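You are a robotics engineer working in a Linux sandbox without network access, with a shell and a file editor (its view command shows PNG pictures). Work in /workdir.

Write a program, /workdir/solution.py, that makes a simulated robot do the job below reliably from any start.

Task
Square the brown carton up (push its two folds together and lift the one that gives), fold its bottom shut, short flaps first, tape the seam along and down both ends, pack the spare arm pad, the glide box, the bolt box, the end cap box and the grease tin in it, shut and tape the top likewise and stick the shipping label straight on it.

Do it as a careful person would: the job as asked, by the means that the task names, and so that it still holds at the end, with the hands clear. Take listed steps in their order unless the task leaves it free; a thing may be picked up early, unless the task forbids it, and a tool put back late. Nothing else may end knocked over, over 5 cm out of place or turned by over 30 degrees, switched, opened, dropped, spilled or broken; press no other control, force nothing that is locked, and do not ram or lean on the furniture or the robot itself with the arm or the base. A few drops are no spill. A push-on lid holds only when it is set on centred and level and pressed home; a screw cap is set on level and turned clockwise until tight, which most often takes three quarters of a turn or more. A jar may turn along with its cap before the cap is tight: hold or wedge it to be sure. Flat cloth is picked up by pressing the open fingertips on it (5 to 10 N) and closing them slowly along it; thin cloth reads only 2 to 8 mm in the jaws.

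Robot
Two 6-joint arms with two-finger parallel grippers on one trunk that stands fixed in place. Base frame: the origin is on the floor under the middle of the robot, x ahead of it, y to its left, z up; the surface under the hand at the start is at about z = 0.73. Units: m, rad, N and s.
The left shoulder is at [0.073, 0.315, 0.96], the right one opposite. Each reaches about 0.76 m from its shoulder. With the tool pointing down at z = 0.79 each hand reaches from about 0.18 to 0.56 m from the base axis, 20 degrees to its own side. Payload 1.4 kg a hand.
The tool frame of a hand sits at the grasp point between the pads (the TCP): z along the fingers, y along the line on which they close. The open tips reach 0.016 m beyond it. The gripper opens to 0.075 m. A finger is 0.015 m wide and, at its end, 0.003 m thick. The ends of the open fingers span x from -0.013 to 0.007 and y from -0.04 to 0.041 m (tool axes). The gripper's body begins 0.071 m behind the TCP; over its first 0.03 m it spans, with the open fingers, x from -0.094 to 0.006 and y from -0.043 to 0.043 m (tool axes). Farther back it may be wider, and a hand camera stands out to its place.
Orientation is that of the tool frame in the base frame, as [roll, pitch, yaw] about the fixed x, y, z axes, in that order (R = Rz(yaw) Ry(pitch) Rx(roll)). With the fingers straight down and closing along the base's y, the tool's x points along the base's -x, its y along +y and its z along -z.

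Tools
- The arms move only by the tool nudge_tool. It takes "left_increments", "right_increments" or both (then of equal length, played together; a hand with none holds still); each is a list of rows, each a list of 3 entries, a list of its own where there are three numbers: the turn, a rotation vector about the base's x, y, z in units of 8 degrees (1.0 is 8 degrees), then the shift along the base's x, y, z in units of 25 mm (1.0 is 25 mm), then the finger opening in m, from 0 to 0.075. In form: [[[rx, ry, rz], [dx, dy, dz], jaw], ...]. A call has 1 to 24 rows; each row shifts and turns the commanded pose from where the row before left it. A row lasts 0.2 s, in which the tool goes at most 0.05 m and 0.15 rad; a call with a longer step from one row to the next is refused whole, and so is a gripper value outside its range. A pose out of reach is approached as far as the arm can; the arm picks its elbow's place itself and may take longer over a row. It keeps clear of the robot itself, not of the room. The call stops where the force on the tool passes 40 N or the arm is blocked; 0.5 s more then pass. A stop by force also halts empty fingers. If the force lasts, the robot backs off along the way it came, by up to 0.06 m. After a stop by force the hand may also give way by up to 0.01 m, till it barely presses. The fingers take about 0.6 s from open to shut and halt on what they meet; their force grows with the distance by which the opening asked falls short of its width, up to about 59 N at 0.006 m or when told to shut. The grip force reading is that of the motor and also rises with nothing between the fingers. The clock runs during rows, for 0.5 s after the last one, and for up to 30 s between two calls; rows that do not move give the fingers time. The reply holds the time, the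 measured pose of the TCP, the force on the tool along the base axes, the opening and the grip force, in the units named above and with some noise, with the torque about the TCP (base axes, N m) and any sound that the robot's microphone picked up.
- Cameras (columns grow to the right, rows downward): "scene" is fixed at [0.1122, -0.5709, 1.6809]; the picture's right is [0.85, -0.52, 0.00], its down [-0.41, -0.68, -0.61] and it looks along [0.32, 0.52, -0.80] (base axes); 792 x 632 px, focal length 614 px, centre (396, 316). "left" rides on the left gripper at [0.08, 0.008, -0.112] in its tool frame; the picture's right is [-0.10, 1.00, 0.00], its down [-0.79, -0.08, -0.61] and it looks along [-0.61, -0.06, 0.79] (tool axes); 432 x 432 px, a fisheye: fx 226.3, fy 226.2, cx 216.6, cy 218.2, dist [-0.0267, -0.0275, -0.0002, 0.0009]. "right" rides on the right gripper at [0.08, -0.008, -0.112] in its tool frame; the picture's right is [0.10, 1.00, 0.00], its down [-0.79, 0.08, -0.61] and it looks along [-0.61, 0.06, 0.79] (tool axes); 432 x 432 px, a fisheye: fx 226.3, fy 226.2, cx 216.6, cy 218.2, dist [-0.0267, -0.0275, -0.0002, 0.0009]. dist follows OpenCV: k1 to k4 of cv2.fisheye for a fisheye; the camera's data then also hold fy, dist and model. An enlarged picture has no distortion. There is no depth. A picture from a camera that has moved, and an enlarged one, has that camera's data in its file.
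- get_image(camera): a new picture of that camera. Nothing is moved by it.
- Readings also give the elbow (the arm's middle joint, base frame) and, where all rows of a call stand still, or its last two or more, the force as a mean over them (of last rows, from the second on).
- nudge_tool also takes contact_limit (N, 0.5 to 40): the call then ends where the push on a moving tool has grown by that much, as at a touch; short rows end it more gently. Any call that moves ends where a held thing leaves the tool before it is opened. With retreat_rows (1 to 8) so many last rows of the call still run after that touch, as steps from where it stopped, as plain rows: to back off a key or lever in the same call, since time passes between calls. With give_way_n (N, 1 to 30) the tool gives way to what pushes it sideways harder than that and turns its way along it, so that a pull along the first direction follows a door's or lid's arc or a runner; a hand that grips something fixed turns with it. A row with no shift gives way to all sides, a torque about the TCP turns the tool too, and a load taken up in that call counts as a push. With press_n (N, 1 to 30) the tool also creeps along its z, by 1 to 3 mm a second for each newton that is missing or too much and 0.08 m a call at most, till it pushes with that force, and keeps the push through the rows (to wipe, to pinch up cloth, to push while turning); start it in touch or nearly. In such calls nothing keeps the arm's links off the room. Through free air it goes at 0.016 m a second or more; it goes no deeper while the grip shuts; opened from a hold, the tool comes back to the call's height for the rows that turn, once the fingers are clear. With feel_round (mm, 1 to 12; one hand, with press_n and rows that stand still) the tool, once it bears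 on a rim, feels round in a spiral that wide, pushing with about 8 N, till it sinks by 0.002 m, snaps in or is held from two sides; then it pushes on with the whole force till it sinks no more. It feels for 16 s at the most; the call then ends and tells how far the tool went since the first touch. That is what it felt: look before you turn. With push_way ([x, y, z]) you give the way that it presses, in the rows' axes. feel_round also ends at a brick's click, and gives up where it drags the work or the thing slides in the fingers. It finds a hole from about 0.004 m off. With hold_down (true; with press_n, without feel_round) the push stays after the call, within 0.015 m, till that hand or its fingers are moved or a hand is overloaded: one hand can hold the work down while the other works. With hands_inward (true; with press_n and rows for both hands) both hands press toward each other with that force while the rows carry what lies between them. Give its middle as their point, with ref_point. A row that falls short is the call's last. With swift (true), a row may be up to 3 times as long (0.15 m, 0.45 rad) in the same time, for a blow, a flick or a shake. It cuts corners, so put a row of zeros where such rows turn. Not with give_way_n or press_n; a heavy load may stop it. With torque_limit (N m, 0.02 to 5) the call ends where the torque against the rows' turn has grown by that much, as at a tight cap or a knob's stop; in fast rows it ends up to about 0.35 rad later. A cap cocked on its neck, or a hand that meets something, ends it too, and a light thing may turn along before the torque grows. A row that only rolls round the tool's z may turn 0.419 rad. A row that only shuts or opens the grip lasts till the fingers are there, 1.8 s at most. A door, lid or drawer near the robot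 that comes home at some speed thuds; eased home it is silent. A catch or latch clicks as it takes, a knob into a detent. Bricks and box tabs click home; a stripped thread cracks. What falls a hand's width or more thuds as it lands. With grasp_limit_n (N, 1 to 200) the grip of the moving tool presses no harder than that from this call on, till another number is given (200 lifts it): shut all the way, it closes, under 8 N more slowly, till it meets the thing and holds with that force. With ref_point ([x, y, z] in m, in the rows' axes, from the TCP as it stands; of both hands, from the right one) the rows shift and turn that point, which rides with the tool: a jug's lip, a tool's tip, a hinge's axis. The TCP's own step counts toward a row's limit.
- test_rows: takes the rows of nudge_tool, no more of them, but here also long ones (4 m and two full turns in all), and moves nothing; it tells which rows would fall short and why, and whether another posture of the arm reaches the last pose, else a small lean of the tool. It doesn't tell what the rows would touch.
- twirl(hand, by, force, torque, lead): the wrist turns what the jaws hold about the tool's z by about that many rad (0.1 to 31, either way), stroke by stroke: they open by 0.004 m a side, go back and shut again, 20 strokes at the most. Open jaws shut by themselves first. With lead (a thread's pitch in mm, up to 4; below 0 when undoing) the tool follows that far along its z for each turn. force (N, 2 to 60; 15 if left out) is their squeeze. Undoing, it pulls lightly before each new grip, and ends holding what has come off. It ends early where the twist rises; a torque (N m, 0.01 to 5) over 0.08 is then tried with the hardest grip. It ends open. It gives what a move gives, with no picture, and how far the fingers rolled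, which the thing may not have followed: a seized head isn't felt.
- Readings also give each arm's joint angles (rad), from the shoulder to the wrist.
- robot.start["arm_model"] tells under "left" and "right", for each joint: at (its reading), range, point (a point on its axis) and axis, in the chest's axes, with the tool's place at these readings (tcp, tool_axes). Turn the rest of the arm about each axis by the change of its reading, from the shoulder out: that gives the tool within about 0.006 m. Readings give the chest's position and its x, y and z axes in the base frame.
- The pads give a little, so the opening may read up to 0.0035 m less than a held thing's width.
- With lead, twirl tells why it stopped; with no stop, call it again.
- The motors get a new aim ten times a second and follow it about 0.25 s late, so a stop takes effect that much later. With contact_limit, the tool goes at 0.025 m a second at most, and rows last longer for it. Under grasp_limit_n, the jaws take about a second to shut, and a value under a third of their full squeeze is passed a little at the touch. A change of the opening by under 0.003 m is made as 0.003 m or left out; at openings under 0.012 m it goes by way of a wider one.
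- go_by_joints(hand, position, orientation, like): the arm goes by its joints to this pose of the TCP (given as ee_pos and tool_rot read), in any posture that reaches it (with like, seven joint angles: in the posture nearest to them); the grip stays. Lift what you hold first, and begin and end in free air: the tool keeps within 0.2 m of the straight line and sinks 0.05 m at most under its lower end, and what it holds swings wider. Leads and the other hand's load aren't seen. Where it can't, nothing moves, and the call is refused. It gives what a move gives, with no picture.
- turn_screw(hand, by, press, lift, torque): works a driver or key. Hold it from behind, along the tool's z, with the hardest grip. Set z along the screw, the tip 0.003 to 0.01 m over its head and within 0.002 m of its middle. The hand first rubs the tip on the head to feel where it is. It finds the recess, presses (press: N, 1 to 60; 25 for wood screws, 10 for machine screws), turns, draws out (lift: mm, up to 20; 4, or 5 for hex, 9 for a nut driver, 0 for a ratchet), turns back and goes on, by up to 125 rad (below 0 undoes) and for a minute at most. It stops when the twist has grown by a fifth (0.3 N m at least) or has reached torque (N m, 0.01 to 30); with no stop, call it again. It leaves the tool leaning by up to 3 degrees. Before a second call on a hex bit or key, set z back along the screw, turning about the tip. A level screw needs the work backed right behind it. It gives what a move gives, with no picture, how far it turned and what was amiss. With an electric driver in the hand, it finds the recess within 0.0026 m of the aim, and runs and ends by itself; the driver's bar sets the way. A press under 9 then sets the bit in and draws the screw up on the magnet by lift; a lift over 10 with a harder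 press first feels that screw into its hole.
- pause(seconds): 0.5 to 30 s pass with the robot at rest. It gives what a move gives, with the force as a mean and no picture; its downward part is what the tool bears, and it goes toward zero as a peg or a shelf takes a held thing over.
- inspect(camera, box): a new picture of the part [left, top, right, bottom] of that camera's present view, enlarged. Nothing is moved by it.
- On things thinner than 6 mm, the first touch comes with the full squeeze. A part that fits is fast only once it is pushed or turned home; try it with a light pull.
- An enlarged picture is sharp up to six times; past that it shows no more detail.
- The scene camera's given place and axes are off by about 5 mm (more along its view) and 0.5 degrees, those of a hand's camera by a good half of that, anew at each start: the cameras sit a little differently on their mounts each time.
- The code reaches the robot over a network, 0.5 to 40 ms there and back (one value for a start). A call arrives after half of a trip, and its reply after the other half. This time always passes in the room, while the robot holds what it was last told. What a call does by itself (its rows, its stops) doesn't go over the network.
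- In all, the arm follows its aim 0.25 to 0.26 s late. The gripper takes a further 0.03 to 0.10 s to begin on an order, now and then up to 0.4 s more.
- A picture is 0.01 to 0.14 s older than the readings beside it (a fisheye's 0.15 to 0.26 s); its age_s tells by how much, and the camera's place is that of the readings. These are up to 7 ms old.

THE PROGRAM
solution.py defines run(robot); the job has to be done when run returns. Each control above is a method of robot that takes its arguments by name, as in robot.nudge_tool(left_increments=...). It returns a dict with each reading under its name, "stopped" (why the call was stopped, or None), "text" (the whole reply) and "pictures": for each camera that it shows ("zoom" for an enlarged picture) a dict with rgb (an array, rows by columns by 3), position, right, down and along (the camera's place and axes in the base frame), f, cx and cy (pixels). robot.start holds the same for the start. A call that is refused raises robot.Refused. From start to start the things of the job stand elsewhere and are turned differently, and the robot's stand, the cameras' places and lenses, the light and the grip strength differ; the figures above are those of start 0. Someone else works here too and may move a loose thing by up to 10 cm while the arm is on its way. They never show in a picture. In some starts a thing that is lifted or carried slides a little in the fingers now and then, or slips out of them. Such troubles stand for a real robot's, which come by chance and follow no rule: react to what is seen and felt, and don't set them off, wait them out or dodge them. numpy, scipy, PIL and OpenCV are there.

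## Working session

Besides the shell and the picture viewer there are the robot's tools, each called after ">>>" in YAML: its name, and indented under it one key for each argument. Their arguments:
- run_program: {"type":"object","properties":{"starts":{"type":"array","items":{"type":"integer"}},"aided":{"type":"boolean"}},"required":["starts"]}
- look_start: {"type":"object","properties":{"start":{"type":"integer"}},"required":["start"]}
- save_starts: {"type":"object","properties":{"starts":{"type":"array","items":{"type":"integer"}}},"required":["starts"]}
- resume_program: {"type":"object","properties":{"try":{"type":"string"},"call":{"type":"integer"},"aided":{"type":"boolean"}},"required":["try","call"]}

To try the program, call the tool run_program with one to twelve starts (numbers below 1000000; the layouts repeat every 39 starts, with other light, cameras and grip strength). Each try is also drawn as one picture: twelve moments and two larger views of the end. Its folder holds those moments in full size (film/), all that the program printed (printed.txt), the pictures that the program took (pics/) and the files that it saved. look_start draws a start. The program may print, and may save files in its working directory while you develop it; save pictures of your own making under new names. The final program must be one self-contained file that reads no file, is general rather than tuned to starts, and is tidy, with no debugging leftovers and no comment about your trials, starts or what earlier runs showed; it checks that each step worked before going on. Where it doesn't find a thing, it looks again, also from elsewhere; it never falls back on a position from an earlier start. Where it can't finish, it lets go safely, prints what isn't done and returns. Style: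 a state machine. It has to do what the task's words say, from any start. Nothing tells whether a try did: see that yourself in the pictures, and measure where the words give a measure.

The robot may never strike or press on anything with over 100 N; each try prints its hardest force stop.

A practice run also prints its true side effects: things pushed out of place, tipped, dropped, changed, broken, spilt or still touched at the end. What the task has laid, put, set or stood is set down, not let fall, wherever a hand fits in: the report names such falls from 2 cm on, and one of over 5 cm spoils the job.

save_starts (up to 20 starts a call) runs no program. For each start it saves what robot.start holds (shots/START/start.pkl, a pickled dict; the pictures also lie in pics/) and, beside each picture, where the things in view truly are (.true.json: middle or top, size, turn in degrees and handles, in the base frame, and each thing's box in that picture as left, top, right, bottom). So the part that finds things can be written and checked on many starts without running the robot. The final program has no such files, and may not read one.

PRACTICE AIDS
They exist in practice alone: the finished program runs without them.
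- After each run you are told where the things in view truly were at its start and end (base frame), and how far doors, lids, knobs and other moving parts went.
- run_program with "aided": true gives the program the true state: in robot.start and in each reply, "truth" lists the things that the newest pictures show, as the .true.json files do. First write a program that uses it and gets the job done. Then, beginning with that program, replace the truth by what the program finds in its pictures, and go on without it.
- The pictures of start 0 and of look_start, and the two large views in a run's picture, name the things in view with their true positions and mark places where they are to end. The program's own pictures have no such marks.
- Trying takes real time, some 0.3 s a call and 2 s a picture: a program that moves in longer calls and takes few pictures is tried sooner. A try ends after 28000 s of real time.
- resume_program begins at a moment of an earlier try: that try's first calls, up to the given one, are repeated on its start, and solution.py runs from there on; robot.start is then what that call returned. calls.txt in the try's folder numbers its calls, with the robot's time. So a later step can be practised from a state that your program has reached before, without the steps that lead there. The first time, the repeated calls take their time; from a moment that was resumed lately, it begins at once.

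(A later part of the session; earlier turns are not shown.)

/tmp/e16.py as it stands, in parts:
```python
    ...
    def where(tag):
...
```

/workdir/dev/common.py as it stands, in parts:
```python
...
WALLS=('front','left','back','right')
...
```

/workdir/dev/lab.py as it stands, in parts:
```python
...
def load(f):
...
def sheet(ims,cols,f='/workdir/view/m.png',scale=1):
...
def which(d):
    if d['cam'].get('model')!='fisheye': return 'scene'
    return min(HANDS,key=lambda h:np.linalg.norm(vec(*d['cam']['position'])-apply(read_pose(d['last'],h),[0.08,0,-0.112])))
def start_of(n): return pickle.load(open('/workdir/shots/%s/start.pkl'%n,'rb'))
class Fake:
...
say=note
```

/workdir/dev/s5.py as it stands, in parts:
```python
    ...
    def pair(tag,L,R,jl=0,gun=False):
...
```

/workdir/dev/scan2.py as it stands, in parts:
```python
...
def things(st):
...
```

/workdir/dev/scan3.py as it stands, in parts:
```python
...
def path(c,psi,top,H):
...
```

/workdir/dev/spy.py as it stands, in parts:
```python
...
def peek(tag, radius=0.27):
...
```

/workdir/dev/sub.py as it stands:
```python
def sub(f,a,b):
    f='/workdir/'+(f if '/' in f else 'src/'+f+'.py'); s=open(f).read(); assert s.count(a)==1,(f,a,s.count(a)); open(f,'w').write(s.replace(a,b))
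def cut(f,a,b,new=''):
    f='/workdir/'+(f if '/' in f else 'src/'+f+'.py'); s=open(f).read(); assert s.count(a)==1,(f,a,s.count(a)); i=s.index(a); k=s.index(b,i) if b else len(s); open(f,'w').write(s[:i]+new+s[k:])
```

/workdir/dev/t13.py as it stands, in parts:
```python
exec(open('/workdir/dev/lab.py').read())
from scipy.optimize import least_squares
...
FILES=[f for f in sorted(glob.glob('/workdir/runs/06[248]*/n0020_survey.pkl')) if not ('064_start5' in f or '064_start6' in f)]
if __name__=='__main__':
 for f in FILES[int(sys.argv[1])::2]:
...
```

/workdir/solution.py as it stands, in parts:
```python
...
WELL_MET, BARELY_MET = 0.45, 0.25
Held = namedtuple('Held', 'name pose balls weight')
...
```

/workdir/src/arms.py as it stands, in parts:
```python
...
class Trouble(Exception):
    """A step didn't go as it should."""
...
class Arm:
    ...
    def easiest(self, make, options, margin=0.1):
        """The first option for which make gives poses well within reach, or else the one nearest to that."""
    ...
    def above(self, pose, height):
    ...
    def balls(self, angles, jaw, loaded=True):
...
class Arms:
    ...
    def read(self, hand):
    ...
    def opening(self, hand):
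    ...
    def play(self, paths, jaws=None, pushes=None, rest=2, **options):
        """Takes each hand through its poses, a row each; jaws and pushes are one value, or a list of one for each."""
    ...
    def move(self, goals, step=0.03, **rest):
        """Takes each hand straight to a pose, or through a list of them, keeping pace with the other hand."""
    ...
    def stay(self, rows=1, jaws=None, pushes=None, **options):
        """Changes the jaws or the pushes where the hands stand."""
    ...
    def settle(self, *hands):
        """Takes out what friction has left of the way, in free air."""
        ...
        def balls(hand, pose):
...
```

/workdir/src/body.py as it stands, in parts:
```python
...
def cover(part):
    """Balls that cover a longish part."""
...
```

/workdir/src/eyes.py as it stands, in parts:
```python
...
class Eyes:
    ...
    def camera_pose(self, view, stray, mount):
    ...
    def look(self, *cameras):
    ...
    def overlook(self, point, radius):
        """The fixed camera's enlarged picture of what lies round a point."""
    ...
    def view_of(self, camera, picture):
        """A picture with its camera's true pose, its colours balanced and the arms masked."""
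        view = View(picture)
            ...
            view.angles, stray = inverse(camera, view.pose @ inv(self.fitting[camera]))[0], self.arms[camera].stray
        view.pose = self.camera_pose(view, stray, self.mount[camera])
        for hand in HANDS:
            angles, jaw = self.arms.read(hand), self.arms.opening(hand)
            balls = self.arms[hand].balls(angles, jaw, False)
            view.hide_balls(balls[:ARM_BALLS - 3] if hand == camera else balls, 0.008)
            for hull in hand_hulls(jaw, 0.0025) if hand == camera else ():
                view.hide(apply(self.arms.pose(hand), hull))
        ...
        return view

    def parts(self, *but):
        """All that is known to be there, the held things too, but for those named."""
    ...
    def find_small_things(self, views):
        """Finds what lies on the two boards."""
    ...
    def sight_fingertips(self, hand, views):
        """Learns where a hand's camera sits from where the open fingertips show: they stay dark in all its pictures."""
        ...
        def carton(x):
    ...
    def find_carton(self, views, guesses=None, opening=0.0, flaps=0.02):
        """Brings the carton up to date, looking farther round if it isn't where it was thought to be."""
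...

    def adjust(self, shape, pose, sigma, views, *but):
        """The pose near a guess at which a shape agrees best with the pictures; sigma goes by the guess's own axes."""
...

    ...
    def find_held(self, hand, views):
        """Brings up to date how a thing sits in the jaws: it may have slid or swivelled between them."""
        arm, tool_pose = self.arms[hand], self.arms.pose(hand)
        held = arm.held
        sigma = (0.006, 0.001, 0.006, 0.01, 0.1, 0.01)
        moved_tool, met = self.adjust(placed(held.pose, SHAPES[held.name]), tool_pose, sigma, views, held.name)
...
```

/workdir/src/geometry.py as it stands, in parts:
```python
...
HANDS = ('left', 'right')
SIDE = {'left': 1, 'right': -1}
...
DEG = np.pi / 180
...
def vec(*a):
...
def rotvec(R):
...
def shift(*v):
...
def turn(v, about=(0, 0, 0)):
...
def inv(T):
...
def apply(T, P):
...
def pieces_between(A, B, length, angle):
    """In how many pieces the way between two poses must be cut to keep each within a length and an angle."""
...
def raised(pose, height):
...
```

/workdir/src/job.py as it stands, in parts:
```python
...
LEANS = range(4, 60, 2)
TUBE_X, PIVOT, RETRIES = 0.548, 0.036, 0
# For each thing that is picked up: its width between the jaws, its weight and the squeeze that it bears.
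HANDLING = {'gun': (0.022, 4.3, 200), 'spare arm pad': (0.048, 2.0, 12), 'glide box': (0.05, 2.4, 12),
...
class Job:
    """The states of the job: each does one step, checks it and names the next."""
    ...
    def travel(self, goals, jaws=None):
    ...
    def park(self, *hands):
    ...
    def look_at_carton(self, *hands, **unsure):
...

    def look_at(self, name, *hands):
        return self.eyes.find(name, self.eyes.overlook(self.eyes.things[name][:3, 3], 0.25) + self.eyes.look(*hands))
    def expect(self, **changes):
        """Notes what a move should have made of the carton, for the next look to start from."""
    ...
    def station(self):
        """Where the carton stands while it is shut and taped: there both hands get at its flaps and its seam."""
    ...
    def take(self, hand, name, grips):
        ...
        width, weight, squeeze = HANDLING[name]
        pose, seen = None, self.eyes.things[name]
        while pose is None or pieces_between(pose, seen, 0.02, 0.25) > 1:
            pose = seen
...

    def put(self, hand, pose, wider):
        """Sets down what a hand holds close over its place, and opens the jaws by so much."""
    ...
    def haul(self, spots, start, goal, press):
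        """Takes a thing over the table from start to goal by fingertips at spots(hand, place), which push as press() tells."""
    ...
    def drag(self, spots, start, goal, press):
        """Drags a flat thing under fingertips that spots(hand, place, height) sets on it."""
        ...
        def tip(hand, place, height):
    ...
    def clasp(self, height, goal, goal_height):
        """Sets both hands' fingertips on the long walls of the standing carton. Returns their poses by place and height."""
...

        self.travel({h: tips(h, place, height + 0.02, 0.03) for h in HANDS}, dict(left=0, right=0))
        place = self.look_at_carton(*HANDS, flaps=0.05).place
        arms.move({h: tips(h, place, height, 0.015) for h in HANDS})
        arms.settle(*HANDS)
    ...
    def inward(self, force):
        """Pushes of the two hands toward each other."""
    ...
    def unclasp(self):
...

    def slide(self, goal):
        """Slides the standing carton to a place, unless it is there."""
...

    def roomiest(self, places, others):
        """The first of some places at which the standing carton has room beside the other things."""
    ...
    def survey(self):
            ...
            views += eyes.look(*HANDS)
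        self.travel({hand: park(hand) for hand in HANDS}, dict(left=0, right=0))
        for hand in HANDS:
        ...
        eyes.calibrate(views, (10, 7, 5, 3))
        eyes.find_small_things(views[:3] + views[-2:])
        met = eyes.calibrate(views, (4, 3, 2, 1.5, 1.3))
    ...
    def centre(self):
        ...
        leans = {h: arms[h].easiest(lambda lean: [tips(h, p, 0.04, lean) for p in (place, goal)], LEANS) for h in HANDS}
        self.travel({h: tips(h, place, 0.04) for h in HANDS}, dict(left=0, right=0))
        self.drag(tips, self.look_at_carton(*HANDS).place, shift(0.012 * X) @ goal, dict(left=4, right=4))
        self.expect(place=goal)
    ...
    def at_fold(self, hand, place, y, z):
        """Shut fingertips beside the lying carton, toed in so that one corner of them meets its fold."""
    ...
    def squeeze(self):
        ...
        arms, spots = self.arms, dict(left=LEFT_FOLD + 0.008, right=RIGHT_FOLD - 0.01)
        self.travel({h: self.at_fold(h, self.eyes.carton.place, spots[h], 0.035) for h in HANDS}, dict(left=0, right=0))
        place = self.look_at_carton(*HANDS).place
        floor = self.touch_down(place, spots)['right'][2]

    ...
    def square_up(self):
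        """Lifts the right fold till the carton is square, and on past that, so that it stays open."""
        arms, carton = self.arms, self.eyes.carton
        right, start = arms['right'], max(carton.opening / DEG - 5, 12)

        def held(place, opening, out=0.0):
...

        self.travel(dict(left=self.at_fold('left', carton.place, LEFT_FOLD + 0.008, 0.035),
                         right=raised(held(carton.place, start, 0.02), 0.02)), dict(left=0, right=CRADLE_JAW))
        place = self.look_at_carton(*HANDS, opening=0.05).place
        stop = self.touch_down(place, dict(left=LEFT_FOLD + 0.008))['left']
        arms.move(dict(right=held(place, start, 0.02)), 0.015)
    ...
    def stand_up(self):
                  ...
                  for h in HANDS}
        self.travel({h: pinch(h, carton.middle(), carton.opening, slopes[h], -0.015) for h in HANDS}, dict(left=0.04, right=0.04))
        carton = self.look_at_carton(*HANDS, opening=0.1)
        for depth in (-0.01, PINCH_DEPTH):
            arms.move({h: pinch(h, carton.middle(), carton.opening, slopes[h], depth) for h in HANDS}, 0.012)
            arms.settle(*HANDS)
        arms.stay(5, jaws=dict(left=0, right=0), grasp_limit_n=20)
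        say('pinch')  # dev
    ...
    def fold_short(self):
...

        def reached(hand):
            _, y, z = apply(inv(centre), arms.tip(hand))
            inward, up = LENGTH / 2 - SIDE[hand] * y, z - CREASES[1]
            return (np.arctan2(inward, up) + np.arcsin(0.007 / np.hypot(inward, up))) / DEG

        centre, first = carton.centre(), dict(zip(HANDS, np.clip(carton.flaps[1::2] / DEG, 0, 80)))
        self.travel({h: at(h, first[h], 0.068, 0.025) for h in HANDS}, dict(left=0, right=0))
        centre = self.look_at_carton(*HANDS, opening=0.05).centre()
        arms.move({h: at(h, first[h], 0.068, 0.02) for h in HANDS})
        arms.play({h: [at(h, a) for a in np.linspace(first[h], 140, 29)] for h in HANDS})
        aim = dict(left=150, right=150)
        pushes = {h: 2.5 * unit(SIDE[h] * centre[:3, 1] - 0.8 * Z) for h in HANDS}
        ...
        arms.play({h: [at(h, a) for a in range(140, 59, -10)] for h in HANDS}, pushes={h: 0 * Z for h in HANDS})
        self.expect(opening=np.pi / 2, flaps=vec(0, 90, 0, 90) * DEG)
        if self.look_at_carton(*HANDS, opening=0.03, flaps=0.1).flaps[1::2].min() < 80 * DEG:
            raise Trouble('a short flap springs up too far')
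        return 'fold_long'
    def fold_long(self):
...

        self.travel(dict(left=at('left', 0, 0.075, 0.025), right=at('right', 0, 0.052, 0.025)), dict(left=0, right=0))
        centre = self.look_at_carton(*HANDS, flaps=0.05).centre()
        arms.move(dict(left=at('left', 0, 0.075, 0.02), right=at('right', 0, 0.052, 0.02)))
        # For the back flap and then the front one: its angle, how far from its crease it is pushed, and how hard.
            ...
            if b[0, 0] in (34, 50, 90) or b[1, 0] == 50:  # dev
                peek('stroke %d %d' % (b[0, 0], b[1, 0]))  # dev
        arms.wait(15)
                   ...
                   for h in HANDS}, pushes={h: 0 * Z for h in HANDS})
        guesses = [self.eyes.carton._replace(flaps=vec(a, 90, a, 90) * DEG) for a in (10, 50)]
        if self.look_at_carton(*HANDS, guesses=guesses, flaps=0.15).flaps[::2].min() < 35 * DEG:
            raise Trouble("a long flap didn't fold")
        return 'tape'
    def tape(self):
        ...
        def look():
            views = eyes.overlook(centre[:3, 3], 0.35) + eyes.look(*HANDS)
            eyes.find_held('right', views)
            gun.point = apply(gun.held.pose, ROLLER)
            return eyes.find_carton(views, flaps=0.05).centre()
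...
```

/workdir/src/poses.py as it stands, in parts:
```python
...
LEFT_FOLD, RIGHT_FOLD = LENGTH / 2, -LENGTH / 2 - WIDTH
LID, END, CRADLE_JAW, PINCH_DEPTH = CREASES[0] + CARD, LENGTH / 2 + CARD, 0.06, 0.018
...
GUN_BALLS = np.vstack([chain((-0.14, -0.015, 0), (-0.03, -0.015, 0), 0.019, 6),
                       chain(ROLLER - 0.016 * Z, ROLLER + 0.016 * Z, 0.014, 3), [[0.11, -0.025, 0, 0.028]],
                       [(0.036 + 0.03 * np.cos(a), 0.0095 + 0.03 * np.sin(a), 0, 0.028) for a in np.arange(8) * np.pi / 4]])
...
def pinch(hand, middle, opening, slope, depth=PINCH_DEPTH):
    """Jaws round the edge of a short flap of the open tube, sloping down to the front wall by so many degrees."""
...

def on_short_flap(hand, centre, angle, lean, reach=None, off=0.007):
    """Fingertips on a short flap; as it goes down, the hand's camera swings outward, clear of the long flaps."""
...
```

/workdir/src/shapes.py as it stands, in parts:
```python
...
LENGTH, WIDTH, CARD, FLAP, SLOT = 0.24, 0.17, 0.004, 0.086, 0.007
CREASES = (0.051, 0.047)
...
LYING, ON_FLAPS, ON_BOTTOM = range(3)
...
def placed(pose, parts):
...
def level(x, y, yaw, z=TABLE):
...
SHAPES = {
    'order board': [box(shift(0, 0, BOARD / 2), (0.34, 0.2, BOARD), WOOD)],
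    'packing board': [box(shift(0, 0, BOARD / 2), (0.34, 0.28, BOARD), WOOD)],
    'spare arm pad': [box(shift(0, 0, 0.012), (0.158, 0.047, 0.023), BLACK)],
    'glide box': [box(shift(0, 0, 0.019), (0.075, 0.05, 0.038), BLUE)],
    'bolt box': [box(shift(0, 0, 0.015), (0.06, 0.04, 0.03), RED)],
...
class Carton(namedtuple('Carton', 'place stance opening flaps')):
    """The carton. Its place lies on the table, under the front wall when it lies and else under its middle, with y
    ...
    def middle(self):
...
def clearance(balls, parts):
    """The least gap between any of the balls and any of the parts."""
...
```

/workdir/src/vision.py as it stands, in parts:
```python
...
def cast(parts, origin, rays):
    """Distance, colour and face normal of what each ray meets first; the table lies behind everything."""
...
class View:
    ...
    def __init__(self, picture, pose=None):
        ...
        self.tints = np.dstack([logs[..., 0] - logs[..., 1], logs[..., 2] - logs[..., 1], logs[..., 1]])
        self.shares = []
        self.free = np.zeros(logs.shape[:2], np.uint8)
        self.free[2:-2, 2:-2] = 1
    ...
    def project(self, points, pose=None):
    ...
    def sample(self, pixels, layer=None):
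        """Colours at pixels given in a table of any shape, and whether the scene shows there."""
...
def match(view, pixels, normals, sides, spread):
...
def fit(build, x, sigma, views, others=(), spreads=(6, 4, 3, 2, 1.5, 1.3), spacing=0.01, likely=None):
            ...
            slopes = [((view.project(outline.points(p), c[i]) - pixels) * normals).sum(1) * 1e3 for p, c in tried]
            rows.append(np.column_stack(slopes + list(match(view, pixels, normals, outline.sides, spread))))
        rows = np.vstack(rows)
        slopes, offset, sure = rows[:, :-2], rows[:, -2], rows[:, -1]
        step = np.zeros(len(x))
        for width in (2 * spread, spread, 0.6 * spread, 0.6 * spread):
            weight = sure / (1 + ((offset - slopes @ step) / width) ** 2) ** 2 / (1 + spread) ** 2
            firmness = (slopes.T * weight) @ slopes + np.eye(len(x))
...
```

```bash
cd /workdir; cat > /tmp/e.py <<'E'
exec(open('/workdir/dev/sub.py').read())
sub('vision',"""        self.shares = []
""","""        self.shares, self.trust = [], 1.0
""")
sub('vision',"""            rows.append(np.column_stack(slopes + list(match(view, pixels, normals, outline.sides, spread))))
        rows = np.vstack(rows)
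        slopes, offset, sure = rows[:, :-2], rows[:, -2], rows[:, -1]
""","""            rows.append(np.column_stack([*slopes, *match(view, pixels, normals, outline.sides, spread), np.full(len(pixels), view.trust)]))
        rows = np.vstack(rows)
        slopes, (offset, sure, trust) = rows[:, :-3], rows[:, -3:].T
""")
sub('vision',"weight = sure / (1","weight = trust * sure / (1")
sub('eyes',"""        view.pose = self.camera_pose(view, stray, self.mount[camera])
""","""        view.pose = self.camera_pose(view, stray, self.mount[camera])
        view.trust = min(1.0, (700 / view.focal[0]) ** 1.5)
""")
sub('eyes',"""    def adjust(self, shape""","""    def find_flaps(self, views, flaps, angles):
        \"\"\"Brings the carton up to date, trying each of some flaps at each of some angles (degrees), and tells theirs.\"\"\"
        self.find_carton(views, flaps=0.1)
        for flap in flaps:
            self.find_carton(views, [self.carton._replace(flaps=np.where(np.arange(4) == flap, a * DEG, self.carton.flaps)) for a in angles],
                             flaps=0.12)
        return self.carton.flaps[flaps] / DEG

    def adjust(self, shape""")
cut('eyes',"        held = arm.held\n",None,"""        held, found = arm.held, []
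        for swivel in (0, -0.18, 0.18, -0.4, 0.4):
            found.append(self.adjust(placed(held.pose, SHAPES[held.name]), tool_pose @ turn(swivel * Y),
                                     (0.008, 0.002, 0.008, 0.02, 0.1, 0.02), views, held.name))
            if found[0][1] >= WELL_MET:
                break
        moved_tool, met = max(found, key=lambda pair: pair[1])
        note('held', met=[m for _, m in found], thing=(held.name, moved_tool @ held.pose), views=views, moved=(inv(tool_pose) @ moved_tool)[:3, 3] * 1000, turned=rotvec((inv(tool_pose) @ moved_tool)[:3, :3]) / DEG)  # dev
        if met >= BARELY_MET:
            arm.held = held._replace(pose=inv(tool_pose) @ moved_tool @ held.pose)
        return met >= BARELY_MET
""")
cut('job',"        pose, seen = None, self.eyes.things[name]\n","    def put(self","""        others = self.eyes.parts(name, 'order board', 'packing board')
        for _ in range(3):
            pose = self.eyes.things[name]
            grip = arm.easiest(lambda grip: pose @ grip, grips, 0.5)
            angles = arm.angles(pose @ grip)[0]
            jaw = max(np.linspace(0.075, min(width + 0.028, 0.075), 4), key=lambda jaw: min(clearance(arm.balls(angles, jaw), others), 0.002))
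            self.travel({hand: arm.above(pose @ grip, 0.08)}, {hand: jaw})
            goal = self.look_at(name, hand) @ grip
            if pieces_between(pose @ grip, goal, 0.02, 0.25) == 1:
                break
        for height, step in ((0.04, 0.02), (0.0, 0.01)):
            arms.move({hand: raised(goal, height)}, step)
            say('down%.0f' % (jaw * 1000), hand)  # dev
            if np.linalg.norm((arms.pose(hand) - goal)[:3, 3] - height * Z) > 0.014:
                raise Trouble(f"the jaws don't get round the {name}")
            arms.settle(hand)
        arms.stay(5, jaws={hand: 0}, grasp_limit_n=squeeze)
        say('grip', hand)  # dev
        if abs(arms.opening(hand) - width) > 0.006:
            raise Trouble(f'the jaws missed the {name}')
        # The jaws have brought the thing to their middle; along and across them it has stayed where it was.
        seat = shift(apply(inv(arms.pose(hand)), goal[:3, 3]) * (1, 0, 1)) @ inv(grip)
        arm.held = Held(name, seat, GUN_BALLS if name == 'gun' else cover(SHAPES[name][0]), weight)
        arms.move({hand: arm.above(arm.goal, 0.05)})

""")
sub('job',"""        for hand in HANDS:
            eyes.sight_fingertips(hand, views)
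""","""        for hand in HANDS:
            eyes.sight_fingertips(hand, views)
        for pose in (eyes.carton.middle(), eyes.things['order board'], eyes.things['packing board']):
            views += eyes.overlook(pose[:3, 3], 0.25)
""")
sub('job',"eyes.find_small_things(views[:3] + views[-2:])","eyes.find_small_things(views[:3] + views[-5:])")
E
python3 /tmp/e.py; cat > dev/t14.py <<'E'
exec(open('/workdir/dev/lab.py').read())
def note(tag,met=None,**k): METS.append(np.round(met,2))
def state_at(f):
  R=os.path.dirname(f)+'/'; n=int(R.split('start')[1][:-1]); d=pickle.load(open(f,'rb')); st=d['state']
  j=Job(Fake(n%39 if n%39<20 else 0)); E=j.eyes; E.__dict__.update(st['eyes']); E.carton=Carton(*st['carton'])
  for h in HANDS: j.arms[h].__dict__.update(st['arms'][h]); j.arms[h].held=st['held'][h] and Held(*st['held'][h])
  js=[(g,json.load(open(g))) for g in sorted(glob.glob(R+'pics/*.json')) if 'true' not in g]; V=[]
  for cam,call,meta,reply in d['views']:
    g=min(js,key=lambda g:np.abs(np.subtract(g[1]['position'],meta['position'])).sum()+abs(g[1]['f']-meta['f'])+abs(g[1]['cx']-meta['cx'])+abs(g[1]['age_s']-meta['age_s']))[0]
    rgb=cv2.imread(g[:-5]+'.png')[:,:,::-1]; j.arms.reply=dict(reply); V.append(E.view_of(cam,dict(meta,rgb=rgb))); V[-1].rgb=rgb
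  return j,V,st
if __name__=='__main__':
 for f in sorted(glob.glob('/workdir/runs/0[67][1689]*/n*_carton.pkl'))[int(sys.argv[1])::2]:
  st=pickle.load(open(f,'rb'))['state']; c=Carton(*st['carton'])
  if c.stance!=ON_FLAPS or c.flaps[1]<1 or len(pickle.load(open(f,'rb'))['views'])<3 or st['held']['right']: continue
  j,V,st=state_at(f); METS=[]; t=time.time(); long=c.flaps[0]>0.15 or c.flaps[2]>0.15
  if long: j.eyes.carton=c._replace(flaps=vec(50,90,50,90)*DEG)
  a=j.eyes.find_flaps(V,[0,2] if long else [1,3],(10,30,50) if long else (10,50,90))
  print(f[14:-11],'LS'[1-long],(j.eyes.carton.flaps/DEG).round(),'true',[round(st['box'][2].get((w,-1),-99)) for w in WALLS],*METS,'%.1fs'%(time.time()-t),flush=True)
E
(python3 dev/t14.py 0 > /tmp/o0 & python3 dev/t14.py 1 > /tmp/o1; wait); cat /tmp/o0 /tmp/o1 | sort | cut -c1-230
```

```text
066_start19/n0166 S [-3. 47. -3. 61.] true [-2, 93, -1, 82] [0.5] [0.48 0.5  0.5 ] [0.45 0.5  0.5 ] 2.9s
066_start19/n0170 S [-4. 96. -4. 85.] true [-2, 93, -1, 82] [0.48] [0.46 0.49 0.49] [0.48 0.47 0.49] 2.9s
066_start19/n0190 S [12. 94. -5. 87.] true [7, 93, 38, 86] [0.2  0.41] [0.29 0.32 0.38 0.32 0.32 0.38] [0.3  0.31 0.39 0.35 0.3  0.37] 9.0s
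066_start19/n0199 L [ 9. 86. 26. 85.] true [8, 93, 38, 86] [0.17 0.5 ] [0.55 0.49 0.5 ] [0.55 0.58 0.54] 3.9s
066_start19/n0212 S [ 2. 10. -1. 90.] true [5, 93, 53, 88] [0.23 0.51] [0.49 0.48 0.44] [0.39 0.42 0.49] 3.8s
066_start19/n0216 S [ 5. 91.  2. 91.] true [5, 93, 53, 88] [0.56] [0.52 0.53 0.55] [0.48 0.53 0.55] 2.9s
066_start19/n0236 S [ 8. 94. -2. 85.] true [7, 92, 52, 86] [0.21 0.42] [0.35 0.39 0.42 0.33 0.39 0.43] [0.35 0.37 0.42 0.25 0.37 0.43] 8.7s
066_start2/n0174 S [ 2. 94. -1. 91.] true [0, 93, -1, 94] [0.53] [0.46 0.49 0.53] [0.49 0.51 0.53] 3.0s
066_start2/n0178 S [ 2. 94. -2. 95.] true [0, 93, -1, 94] [0.5] [0.41 0.45 0.5 ] [0.49 0.46 0.5 ] 3.0s
066_start2/n0198 S [ 1. 53. -6. 91.] true [53, 89, 53, 91] [0.33 0.34] [0.3  0.35 0.34 0.3  0.35 0.34] [0.32 0.34 0.36 0.32 0.34 0.36] 8.8s
066_start6/n0210 S [ 0. 93. -4. 95.] true [-1, 90, -2, 79] [0.54] [0.49 0.5  0.52] [0.5  0.5  0.53] 2.9s
066_start6/n0214 S [-2. 93. -6. 82.] true [-1, 90, -2, 79] [0.51] [0.47 0.48 0.52] [0.49 0.5  0.52] 2.9s
066_start6/n0234 S [ 3. 51.  8. 11.] true [2, 90, 42, 86] [0.12 0.32] [0.28 0.33 0.32 0.28 0.34 0.33] [0.34 0.32 0.34 0.35 0.32 0.34] 9.1s
066_start6/n0243 L [49. 89. 45. 90.] true [2, 90, 42, 86] [0.14 0.41] [0.44 0.39 0.43 0.44 0.4  0.44] [0.39 0.4  0.43 0.39 0.39 0.43] 8.7s
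066_start6/n0260 S [ 2. 13.  0. 91.] true [2, 90, 53, 88] [0.18 0.46] [0.48 0.46 0.46] [0.38 0.44 0.48] 4.0s
066_start6/n0264 S [12. 89.  1. 88.] true [2, 90, 53, 88] [0.42 0.42] [0.34 0.38 0.4  0.31 0.38 0.42] [0.4  0.42 0.45] 6.5s
066_start6/n0284 S [ 5. 94.  1. 55.] true [2, 90, 52, 87] [0.21 0.38] [0.3  0.36 0.39 0.3  0.16 0.18] [0.37 0.38 0.38 0.16 0.16 0.17] 9.0s
068_start19/n0168 S [ 1. 89. -2. 87.] true [1, 10, -2, 72] [0.17 0.43] [0.45 0.44 0.45 0.45 0.44 0.45] [0.41 0.44 0.45 0.41 0.44 0.45] 9.5s
068_start19/n0172 S [ 2.  8. -2. 58.] true [1, 11, -1, 72] [0.49] [0.49 0.48 0.46] [0.43 0.49 0.47] 2.9s
068_start19/n0192 S [ 9. 50. -4. 46.] true [2, 11, 2, 72] [0.2  0.26] [0.26 0.28 0.27 0.26 0.29 0.27] [0.26 0.28 0.27 0.27 0.28 0.27] 8.8s
068_start2/n0170 S [-0.  9. -0. 44.] true [0, 8, 0, 43] [0.15 0.43] [0.46 0.43 0.43] [0.44 0.5  0.46] 4.0s
068_start2/n0174 S [-0. 53. -0. 91.] true [0, 8, 0, 43] [0.44 0.43] [0.46 0.46 0.44] [0.46 0.45 0.47] 4.1s
071_start19/n0174 S [-1. 97. -4. 91.] true [-1, 94, -1, 91] [0.52] [0.46 0.48 0.48] [0.47 0.49 0.5 ] 2.9s
071_start19/n0302 L [53. 90. 47. 89.] true [54, 93, 45, 90] [0.56] [0.5  0.47 0.55] [0.48 0.53 0.55] 3.0sTraceback (most recent call last):
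  File "/workdir/dev/t14.py", line 18, in <module>
    a=j.eyes.find_flaps(V,[0,2] if long else [1,3],(10,30,50) if long else (10,50,90))
  File "/workdir/src/eyes.py", line 179, in find_flaps
    self.find_carton(views, flaps=0.1)
    ~~~~~~~~~~~~~~~~^^^^^^^^^^^^^^^^^^
  File "/workdir/src/eyes.py", line 173, in find_carton
    raise Trouble("can't make out the carton")
Trouble: can't make out the carton
```

```bash
cd /workdir; cat > /tmp/a.py <<'E'
__name__='x'
exec(open('/workdir/dev/t14.py').read())
ims=[]
for f in ('066_start19/n0166','068_start2/n0174','066_start2/n0198'):
  j,V,st=state_at('/workdir/runs/'+f+'_carton.pkl')
  for v in V: i=v.rgb[:,:,::-1]; ims.append(cv2.resize(i,None,fx=520/i.shape[0],fy=520/i.shape[0],interpolation=cv2.INTER_CUBIC)[:,:][:,max(0,i.shape[1]*520//i.shape[0]//2-260):][:,:520])
sheet(ims,3)
E
python3 /tmp/a.py
```

```text
(no output)
```

View /workdir/view/m.png

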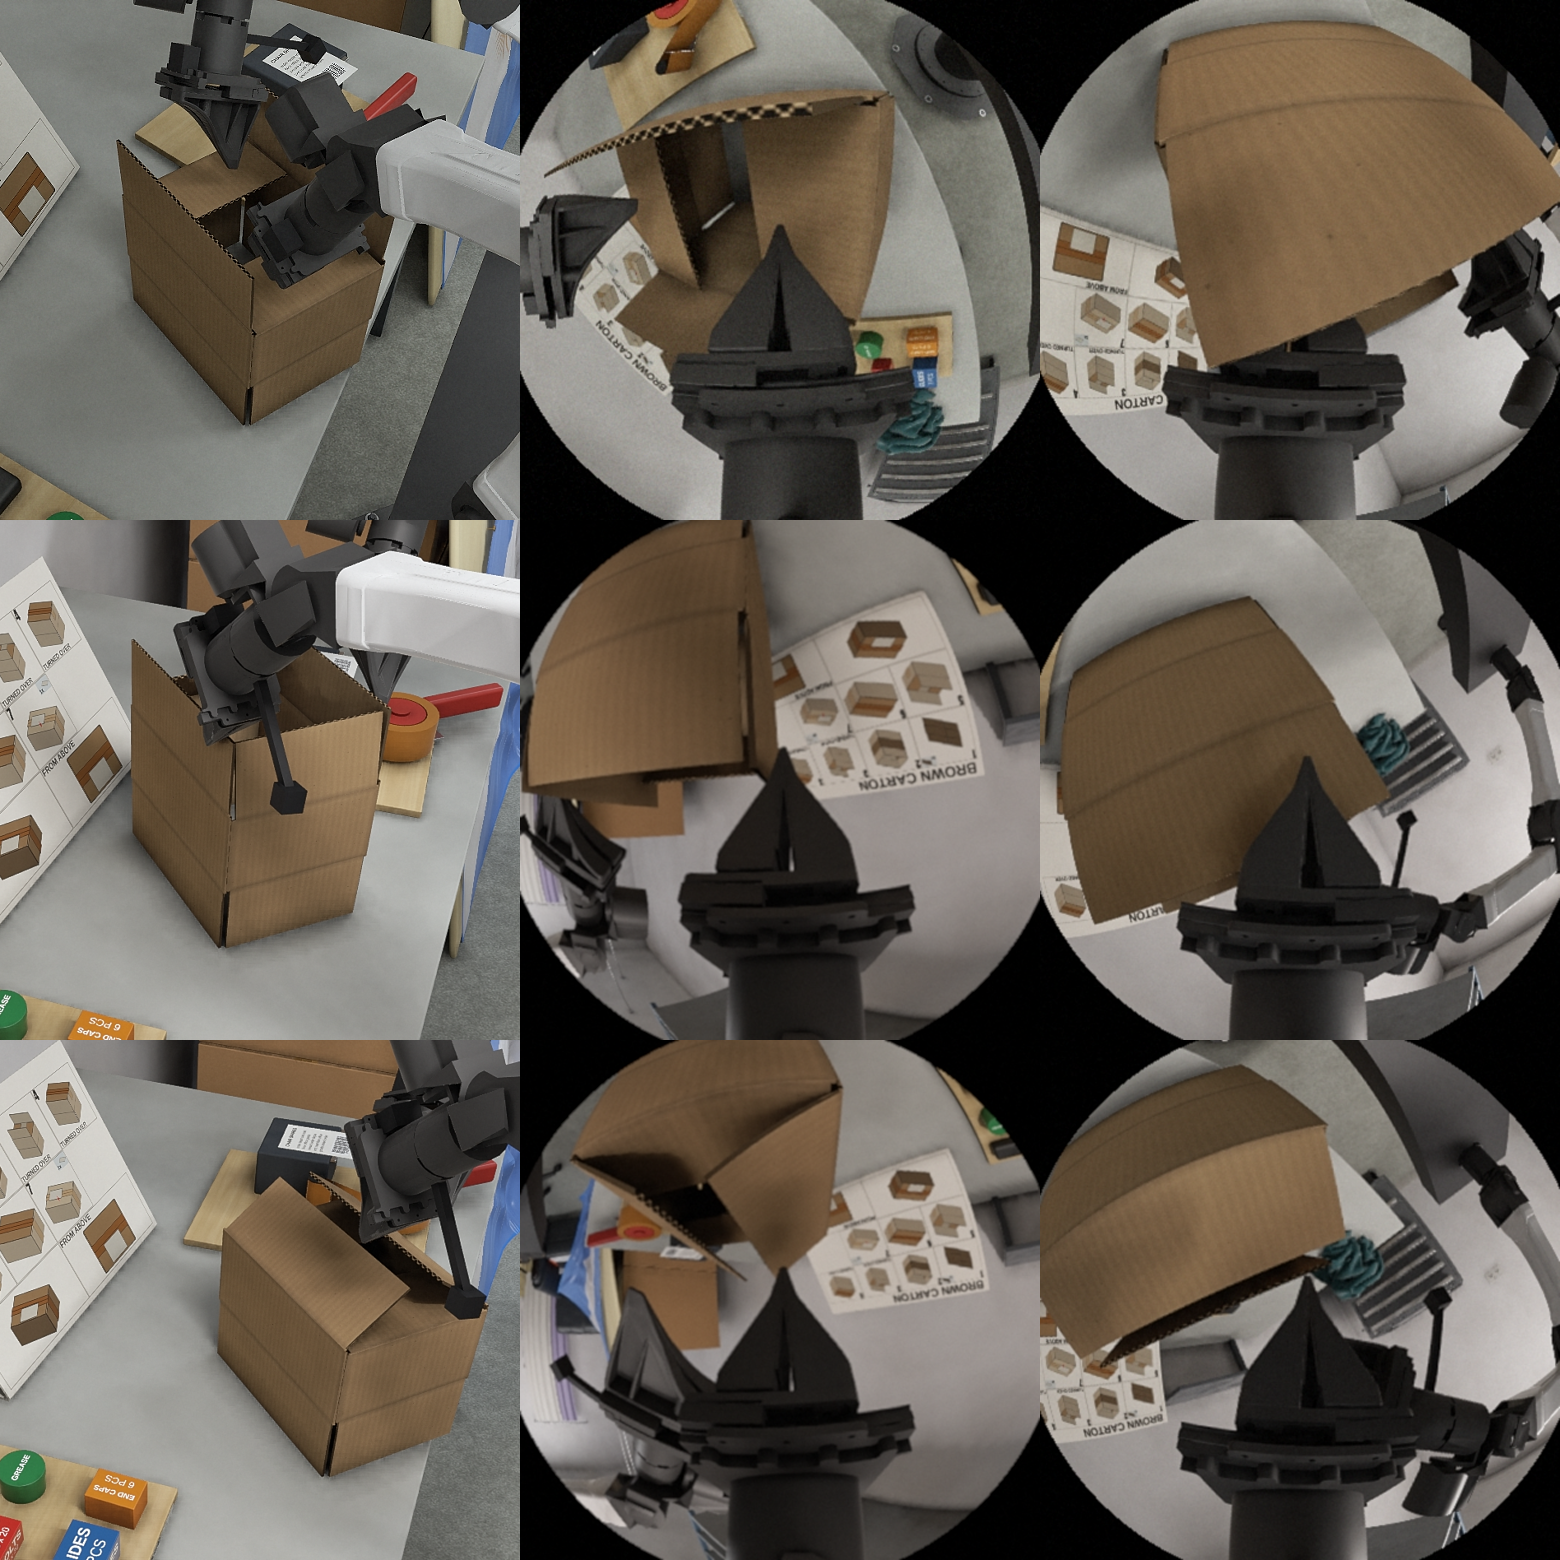

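```bash
cd /workdir; cat > /tmp/e.py <<'E'
exec(open('/workdir/dev/sub.py').read())
cut('eyes',"    def find_flaps(","    def adjust(","""    def find_flaps(self, views, flaps):
        \"\"\"Finds some flaps' angles by where their ribbed free edges show, and brings the carton up to date.\"\"\"
        def ribs(carton, flap):
            parts, total = carton.parts(), 0.0
            edge = apply(parts[3 * flap + 1].pose, np.linspace(-1, 1, 100)[:, None] * parts[3 * flap + 1].half * Y - FLAP / 2 * X)
            for view in views:
                rays = edge - view.pose[:3, 3]
                distance = np.linalg.norm(rays, axis=1)
                tints, free = view.sample(view.project(edge))
                seen = free & (cast(parts, view.pose[:3, 3], rays / distance[:, None])[0] > distance - 0.001) & (tints[:, 1] < -0.08)
                total += np.clip(np.abs(np.diff(tints[:, 2])) - 0.04, 0, 0.2) @ (seen[1:] & seen[:-1])
            return total

        for flap in flaps:
            tried = [self.carton._replace(flaps=np.where(np.arange(4) == flap, a * DEG, self.carton.flaps)) for a in range(-10, 110, 2)]
            scores = [ribs(carton, flap) for carton in tried]
            note('ribs', met=scores)  # dev
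            if max(scores) > 1.5:
                self.carton = tried[int(np.argmax(scores))]
        return self.find_carton(views, flaps=0.03).flaps[flaps] / DEG

""")
E
python3 /tmp/e.py; cat > /tmp/a.py <<'E'
__name__='x'
exec(open('/workdir/dev/t14.py').read())
for f in sorted(glob.glob('/workdir/runs/0[67][1689]*/n*_carton.pkl'))[int(sys.argv[1])::2]:
  d=pickle.load(open(f,'rb')); st=d['state']; c=Carton(*d['found'])
  if c.stance!=ON_FLAPS or c.flaps[1]<1 or len(d['views'])<3 or st['held']['right']: continue
  j,V,st=state_at(f); METS=[]; t=time.time(); tr=[round(st['box'][2].get((w,-1),-99)) for w in WALLS]; long=tr[0]>5 or tr[2]>5
  K=st['gauge']@st['box'][0]; c=c._replace(place=level(*K[:2,3],np.arctan2(-K[0,1],K[1,1])))
  j.eyes.carton=c._replace(flaps=vec(50,90,50,90)*DEG if long else vec(0,90,0,90)*DEG)
  fl=[0,2] if long else [1,3]
  try: a=j.eyes.find_flaps(V,fl)
  except Trouble: a=vec(0,0)
  s=''
  for m in METS[:2]:
    k=m.argmax(); o=np.where(abs(np.arange(len(m))-k)>6,m,0); s+=' | %d:%.1f next %d:%.1f'%(2*k-10,m[k],2*o.argmax()-10,o.max())
  print(f[14:-11],'LS'[1-long],a.round(),'true',tr[fl[0]],tr[fl[1]],s,METS[2],'%.1fs'%(time.time()-t),flush=True)
E
(python3 /tmp/a.py 0 > /tmp/o0 & python3 /tmp/a.py 1 > /tmp/o1; wait); cat /tmp/o0 /tmp/o1 | sort | cut -c1-230
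```

```text
066_start19/n0166 S [34. 82.] true 93 82  | 34:2.0 next 48:1.2 | 82:11.6 next 98:2.2 [0.55] 0.6s
066_start19/n0170 S [90. 86.] true 93 82  | -8:0.6 next 6:0.3 | 86:6.6 next 102:2.2 [0.5] 0.6s
066_start19/n0190 L [ 8. 35.] true 7 38  | 8:7.7 next 62:4.1 | 36:10.2 next 52:3.6 [0.43 0.41] 1.7s
066_start19/n0199 L [ 9. 32.] true 8 38  | 10:10.2 next 24:1.6 | 32:8.1 next 48:1.7 [0.56] 0.6s
066_start19/n0212 L [ 2. 76.] true 5 53  | 2:6.1 next 62:1.8 | 76:4.6 next 56:3.2 [0.54] 0.6s
066_start19/n0216 L [ 5. 50.] true 5 53  | 6:8.7 next 60:1.2 | 40:1.0 next 8:0.7 [0.6] 0.6s
066_start19/n0236 L [ 8. 54.] true 7 52  | 8:8.1 next 74:4.1 | 52:5.1 next 80:3.2 [0.49] 0.6s
066_start2/n0174 S [32. 94.] true 93 94  | 32:2.7 next 72:2.3 | 94:5.0 next 44:2.2 [0.61] 0.6s
066_start2/n0178 S [-10.  90.] true 93 94  | -10:1.6 next 6:0.8 | 98:0.8 next 62:0.7 [0.41 0.41] 1.7s
066_start2/n0198 L [22. 55.] true 53 53  | 22:9.6 next 54:9.3 | 54:7.1 next 40:3.3 [0.47] 0.6s
066_start6/n0210 S [-8. 78.] true 90 79  | -8:2.2 next 50:1.8 | 78:12.3 next 94:1.1 [0.5] 0.6s
066_start6/n0214 S [-10.  82.] true 90 79  | -10:2.3 next 12:0.8 | 82:2.6 next 4:0.6 [0.41 0.41] 1.7s
066_start6/n0234 L [-0. 42.] true 2 42  | 0:3.9 next 80:3.0 | 44:5.1 next 80:3.3 [0.33 0.35] 1.7s
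066_start6/n0243 L [ 2. 44.] true 2 42  | 0:12.8 next 16:1.8 | 44:7.9 next 88:2.7 [0.5] 0.6s
066_start6/n0260 L [ 1. 78.] true 2 53  | 0:12.9 next 14:0.5 | 78:6.3 next 56:6.1 [0.49] 0.6s
066_start6/n0264 L [-0. 56.] true 2 53  | 0:6.7 next 26:2.1 | 56:11.9 next 76:1.6 [0.45] 0.6s
066_start6/n0284 L [ 1. 54.] true 2 52  | 0:2.9 next 30:2.2 | 54:12.9 next 72:3.7 [0.39 0.39] 1.6s
068_start19/n0168 S [ 8. 74.] true 10 72  | 8:5.2 next 104:4.2 | 74:7.3 next 44:3.3 [0.43 0.43] 1.7s
068_start19/n0172 S [90. 90.] true 11 72  | 6:0.5 next -8:0.2 | 56:0.3 next 10:0.1 [0.43 0.43] 1.7s
068_start19/n0192 S [0. 0.] true 11 72  | 2:2.1 next 26:0.7 | 62:1.2 next 36:0.9 [0.21 0.21] 1.7s
068_start2/n0170 S [82. 44.] true 8 43  | 82:3.0 next 8:2.8 | 44:11.7 next 58:1.9 [0.48] 0.6s
068_start2/n0174 S [ 8. 43.] true 8 43  | 8:7.2 next -10:2.5 | 44:1.8 next 30:0.6 [0.46] 0.6s
068_start2/n0194 S [0. 0.] true 8 43  | 4:1.7 next -10:1.2 | 38:3.7 next 24:1.3 [0.19 0.19] 1.6s
068_start5/n0174 S [0. 0.] true 4 5  | 18:0.4 next -8:0.2 | 14:1.7 next -8:1.6 [0.08 0.09] 1.7s
068_start6/n0179 S [0. 0.] true 5 5  | 6:3.7 next -8:2.6 | 80:1.5 next 104:1.4 [0.11 0.08] 1.7s
071_start19/n0170 S [18. 92.] true 94 91  | 18:2.1 next -10:1.9 | 92:8.7 next 106:2.7 [0.48] 0.6s
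071_start19/n0174 S [90. 94.] true 94 91  | -8:0.7 next 12:0.3 | 94:5.1 next 108:2.2 [0.52] 0.6s
071_start19/n0194 L [55. 56.] true 53 53  | 56:7.8 next 8:4.4 | 56:12.8 next 42:2.0 [0.43 0.46] 1.6s
071_start19/n0302 L [55. 34.] true 54 45  | 56:14.3 next 40:2.0 | 34:2.9 next -8:0.2 [0.52] 0.6s
```

```bash
cd /workdir; cat > /tmp/e.py <<'E'
exec(open('/workdir/dev/sub.py').read())
sub('eyes',"""            tried = [self.carton._replace(flaps=np.where(np.arange(4) == flap, a * DEG, self.carton.flaps)) for a in range(-10, 110, 2)]
            scores = [ribs(carton, flap) for carton in tried]
            note('ribs', met=scores)  # dev
            if max(scores) > 1.5:
""","""            angles = np.arange(-4, 110, 2) * DEG
            tried = [self.carton._replace(flaps=np.where(np.arange(4) == flap, a, self.carton.flaps)) for a in angles]
            scores = [ribs(carton, flap) for carton in tried] * np.where(np.abs(angles - self.carton.flaps[flap]) < 0.3, 1, 0.6)
            note('  ribs', best=round(angles[np.argmax(scores)] / DEG), score=max(scores), next=max(scores[np.abs(angles - angles[np.argmax(scores)]) > 0.2]))  # dev
            if max(scores) > 2.5:
""")
sub('job',"""    def look_at(self, name, *hands):""","""    def look_at_flaps(self, flaps, **expected):
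        self.expect(**expected)
        views = self.eyes.overlook(self.eyes.carton.middle()[:3, 3], 0.3) + self.eyes.look(*HANDS)
        self.eyes.find_carton(views, flaps=0.05)
        return self.eyes.find_flaps(views, flaps)

    def go_to_carton(self, goals, jaws, **unsure):
        \"\"\"Takes the hands to the carton, and finds it from there, where it should still be.\"\"\"
        before = self.eyes.carton.place
        self.travel(goals, jaws)
        if pieces_between(before, self.look_at_carton(*HANDS, **unsure).place, 0.025, 0.2) > 1:
            raise Trouble('the carton has been moved')
        return self.eyes.carton

    def look_at(self, name, *hands):""")
sub('job',"""        self.travel({h: tips(h, place, height + 0.02, 0.03) for h in HANDS}, dict(left=0, right=0))
        place = self.look_at_carton(*HANDS, flaps=0.05).place
""","""        place = self.go_to_carton({h: tips(h, place, height + 0.02, 0.03) for h in HANDS}, SHUT, flaps=0.05).place
""")
sub('job',"""        self.travel({h: tips(h, place, 0.04) for h in HANDS}, dict(left=0, right=0))
        self.drag(tips, self.look_at_carton(*HANDS).place, shift""","""        place = self.go_to_carton({h: tips(h, place, 0.04) for h in HANDS}, SHUT).place
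        self.drag(tips, place, shift""")
sub('job',"""        self.travel({h: self.at_fold(h, self.eyes.carton.place, spots[h], 0.035) for h in HANDS}, dict(left=0, right=0))
        place = self.look_at_carton(*HANDS).place
""","""        place = self.go_to_carton({h: self.at_fold(h, self.eyes.carton.place, spots[h], 0.035) for h in HANDS}, SHUT).place
""")
sub('job',"""        self.travel(dict(left=self.at_fold('left', carton.place, LEFT_FOLD + 0.008, 0.035),
                         right=raised(held(carton.place, start, 0.02), 0.02)), dict(left=0, right=CRADLE_JAW))
        place = self.look_at_carton(*HANDS, opening=0.05).place
""","""        goals = dict(left=self.at_fold('left', carton.place, LEFT_FOLD + 0.008, 0.035), right=raised(held(carton.place, start, 0.02), 0.02))
        place = self.go_to_carton(goals, dict(left=0, right=CRADLE_JAW), opening=0.05).place
""")
sub('job',"""        self.travel({h: pinch(h, carton.middle(), carton.opening, slopes[h], -0.015) for h in HANDS}, dict(left=0.04, right=0.04))
        carton = self.look_at_carton(*HANDS, opening=0.1)
""","""        carton = self.go_to_carton({h: pinch(h, carton.middle(), carton.opening, slopes[h], -0.015) for h in HANDS},
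                                   dict(left=0.04, right=0.04), opening=0.1)
""")
sub('job',"""        arms, carton = self.arms, self.eyes.carton

        def at(hand, angle, *more):""","""        self.slide(self.station(), 2)
        arms, centre = self.arms, self.eyes.carton.centre()

        def at(hand, angle, *more):""")
sub('job',"""        centre, first = carton.centre(), dict(zip(HANDS, np.clip(carton.flaps[1::2] / DEG, 0, 80)))
        self.travel({h: at(h, first[h], 0.068, 0.025) for h in HANDS}, dict(left=0, right=0))
        centre = self.look_at_carton(*HANDS, opening=0.05).centre()
        arms.move({h: at(h, first[h], 0.068, 0.02) for h in HANDS})
        arms.play({h: [at(h, a) for a in np.linspace(first[h], 140, 29)] for h in HANDS})
""","""        centre = self.go_to_carton({h: at(h, 0, 0.068, 0.025) for h in HANDS}, SHUT, opening=0.05).centre()
        arms.move({h: at(h, 0, 0.068, 0.02) for h in HANDS})
        arms.play({h: [at(h, a) for a in range(0, 141, 5)] for h in HANDS})
""")
sub('job',"""        self.expect(opening=np.pi / 2, flaps=vec(0, 90, 0, 90) * DEG)
        if self.look_at_carton(*HANDS, opening=0.03, flaps=0.1).flaps[1::2].min() < 80 * DEG:
""","""        arms.move({h: arms[h].above(arms[h].goal, 0.06) for h in HANDS})
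        if self.look_at_flaps([1, 3], opening=np.pi / 2, flaps=vec(0, 90, 0, 90) * DEG).min() < 80:
""")
sub('job',"""        self.travel(dict(left=at('left', 0, 0.075, 0.025), right=at('right', 0, 0.052, 0.025)), dict(left=0, right=0))
        centre = self.look_at_carton(*HANDS, flaps=0.05).centre()
""","""        def reached(hand):
            x, _, z = apply(inv(centre), arms.tip(hand))
            return flap_angle(WIDTH / 2 - SIDE[hand] * x, z - CREASES[0])

        centre = self.go_to_carton(dict(left=at('left', 0, 0.075, 0.025), right=at('right', 0, 0.052, 0.025)), SHUT, flaps=0.05).centre()
""")
sub('job',"""            inward, up = LENGTH / 2 - SIDE[hand] * y, z - CREASES[1]
            return (np.arctan2(inward, up) + np.arcsin(0.007 / np.hypot(inward, up))) / DEG
""","""            return flap_angle(LENGTH / 2 - SIDE[hand] * y, z - CREASES[1])
""")
sub('poses',"""def on_short_flap(""","""def flap_angle(inward, up):
    \"\"\"The angle of a flap under fingertips that are so far from its crease.\"\"\"
    return (np.arctan2(inward, up) + np.arcsin(min(1, 0.007 / np.hypot(inward, up)))) / DEG


def on_short_flap(""")
sub('job',"peek('stroke %d %d' % (b[0, 0], b[1, 0]))","peek('stroke %d %d tips %.0f %.0f' % (b[0, 0], b[1, 0], *map(reached, HANDS)))")
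sub('job',"""        guesses = [self.eyes.carton._replace(flaps=vec(a, 90, a, 90) * DEG) for a in (10, 50)]
        if self.look_at_carton(*HANDS, guesses=guesses, flaps=0.15).flaps[::2].min() < 35 * DEG:
""","""        if self.look_at_flaps([0, 2], flaps=vec(52, 90, 52, 90) * DEG).min() < 35:
""")
cut('job',"    def slide(self, goal):","    def roomiest","""    def slide(self, goal, slack=1):
        \"\"\"Slides the standing carton to a place, unless it is there.\"\"\"
        for _ in range(3):
            if pieces_between(self.eyes.carton.place, goal, 0.012 * slack, 0.09 * slack) == 1:
                return
            height = 0.08 if self.eyes.carton.stance == ON_BOTTOM else 0.15
            tips = self.clasp(height, goal, height)
            self.haul(lambda h, place: tips(h, place, height), self.eyes.carton.place, goal, lambda: self.inward(8))
            self.unclasp()
            self.expect(place=goal)
            self.look_at_carton(*HANDS, flaps=0.05)
        if pieces_between(self.eyes.carton.place, goal, 0.025, 0.17) > 1:
            raise Trouble("the carton doesn't slide to its place")

""")
sub('job',"TUBE_X, PIVOT, RETRIES = 0.548, 0.036, 0","TUBE_X, PIVOT, RETRIES = 0.548, 0.036, 0\nSHUT = dict(left=0, right=0)")
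sub('job',"self.travel({hand: park(hand) for hand in HANDS}, dict(left=0, right=0))","self.travel({hand: park(hand) for hand in HANDS}, SHUT)")
sub('job',"arms.stay(5, jaws=dict(left=0, right=0), grasp_limit_n=20)","arms.stay(5, jaws=SHUT, grasp_limit_n=20)")
sub('job',"""            eyes.find_held('right', views)
            gun.point""","""            if not eyes.find_held('right', views):
                raise Trouble("can't make out how the gun sits in the jaws")
            gun.point""")
E
python3 /tmp/e.py; cat dev/dd; dev/dd 19 2 2>&1 | tail -20
```

```text
#!/bin/bash
export OMP_NUM_THREADS=1 OPENBLAS_NUM_THREADS=1; cd /workdir
echo ${@:-0 1 2 3 4 5 6 7 8 9 10 11 12 13 14 15 16 17 18 19} | tr ' ' '\n' | xargs -P2 -I{} sh -c 'python3 dev/dry.py {} > /tmp/dry_{}.txt 2>&1'
for n in ${@:-0 1 2 3 4 5 6 7 8 9 10 11 12 13 14 15 16 17 18 19}; do grep -v calls /tmp/dry_$n.txt | uniq; done
           ~~~~~~~~~~~~^^^^^^^^^^^^^^^^^^^^^^^^^^^^^^^^^^^^^
ValueError: zero-size array to reduction operation maximum which has no identity
Traceback (most recent call last):
  File "/workdir/dev/dry.py", line 64, in <module>
  File "/workdir/dev/dry.py", line 58, in go
    try: nxt=getattr(j,st)()
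             ~~~~~~~~~~~~~^^
  File "/workdir/src/job.py", line 235, in survey
    eyes.sight_fingertips(hand, views)
    ~~~~~~~~~~~~~~~~~~~~~^^^^^^^^^^^^^
  File "/workdir/src/eyes.py", line 109, in sight_fingertips
    light = np.max([np.exp(view.tints[..., 2]) for view in views], 0)
ValueError: zero-size array to reduction operation maximum which has no identity
```

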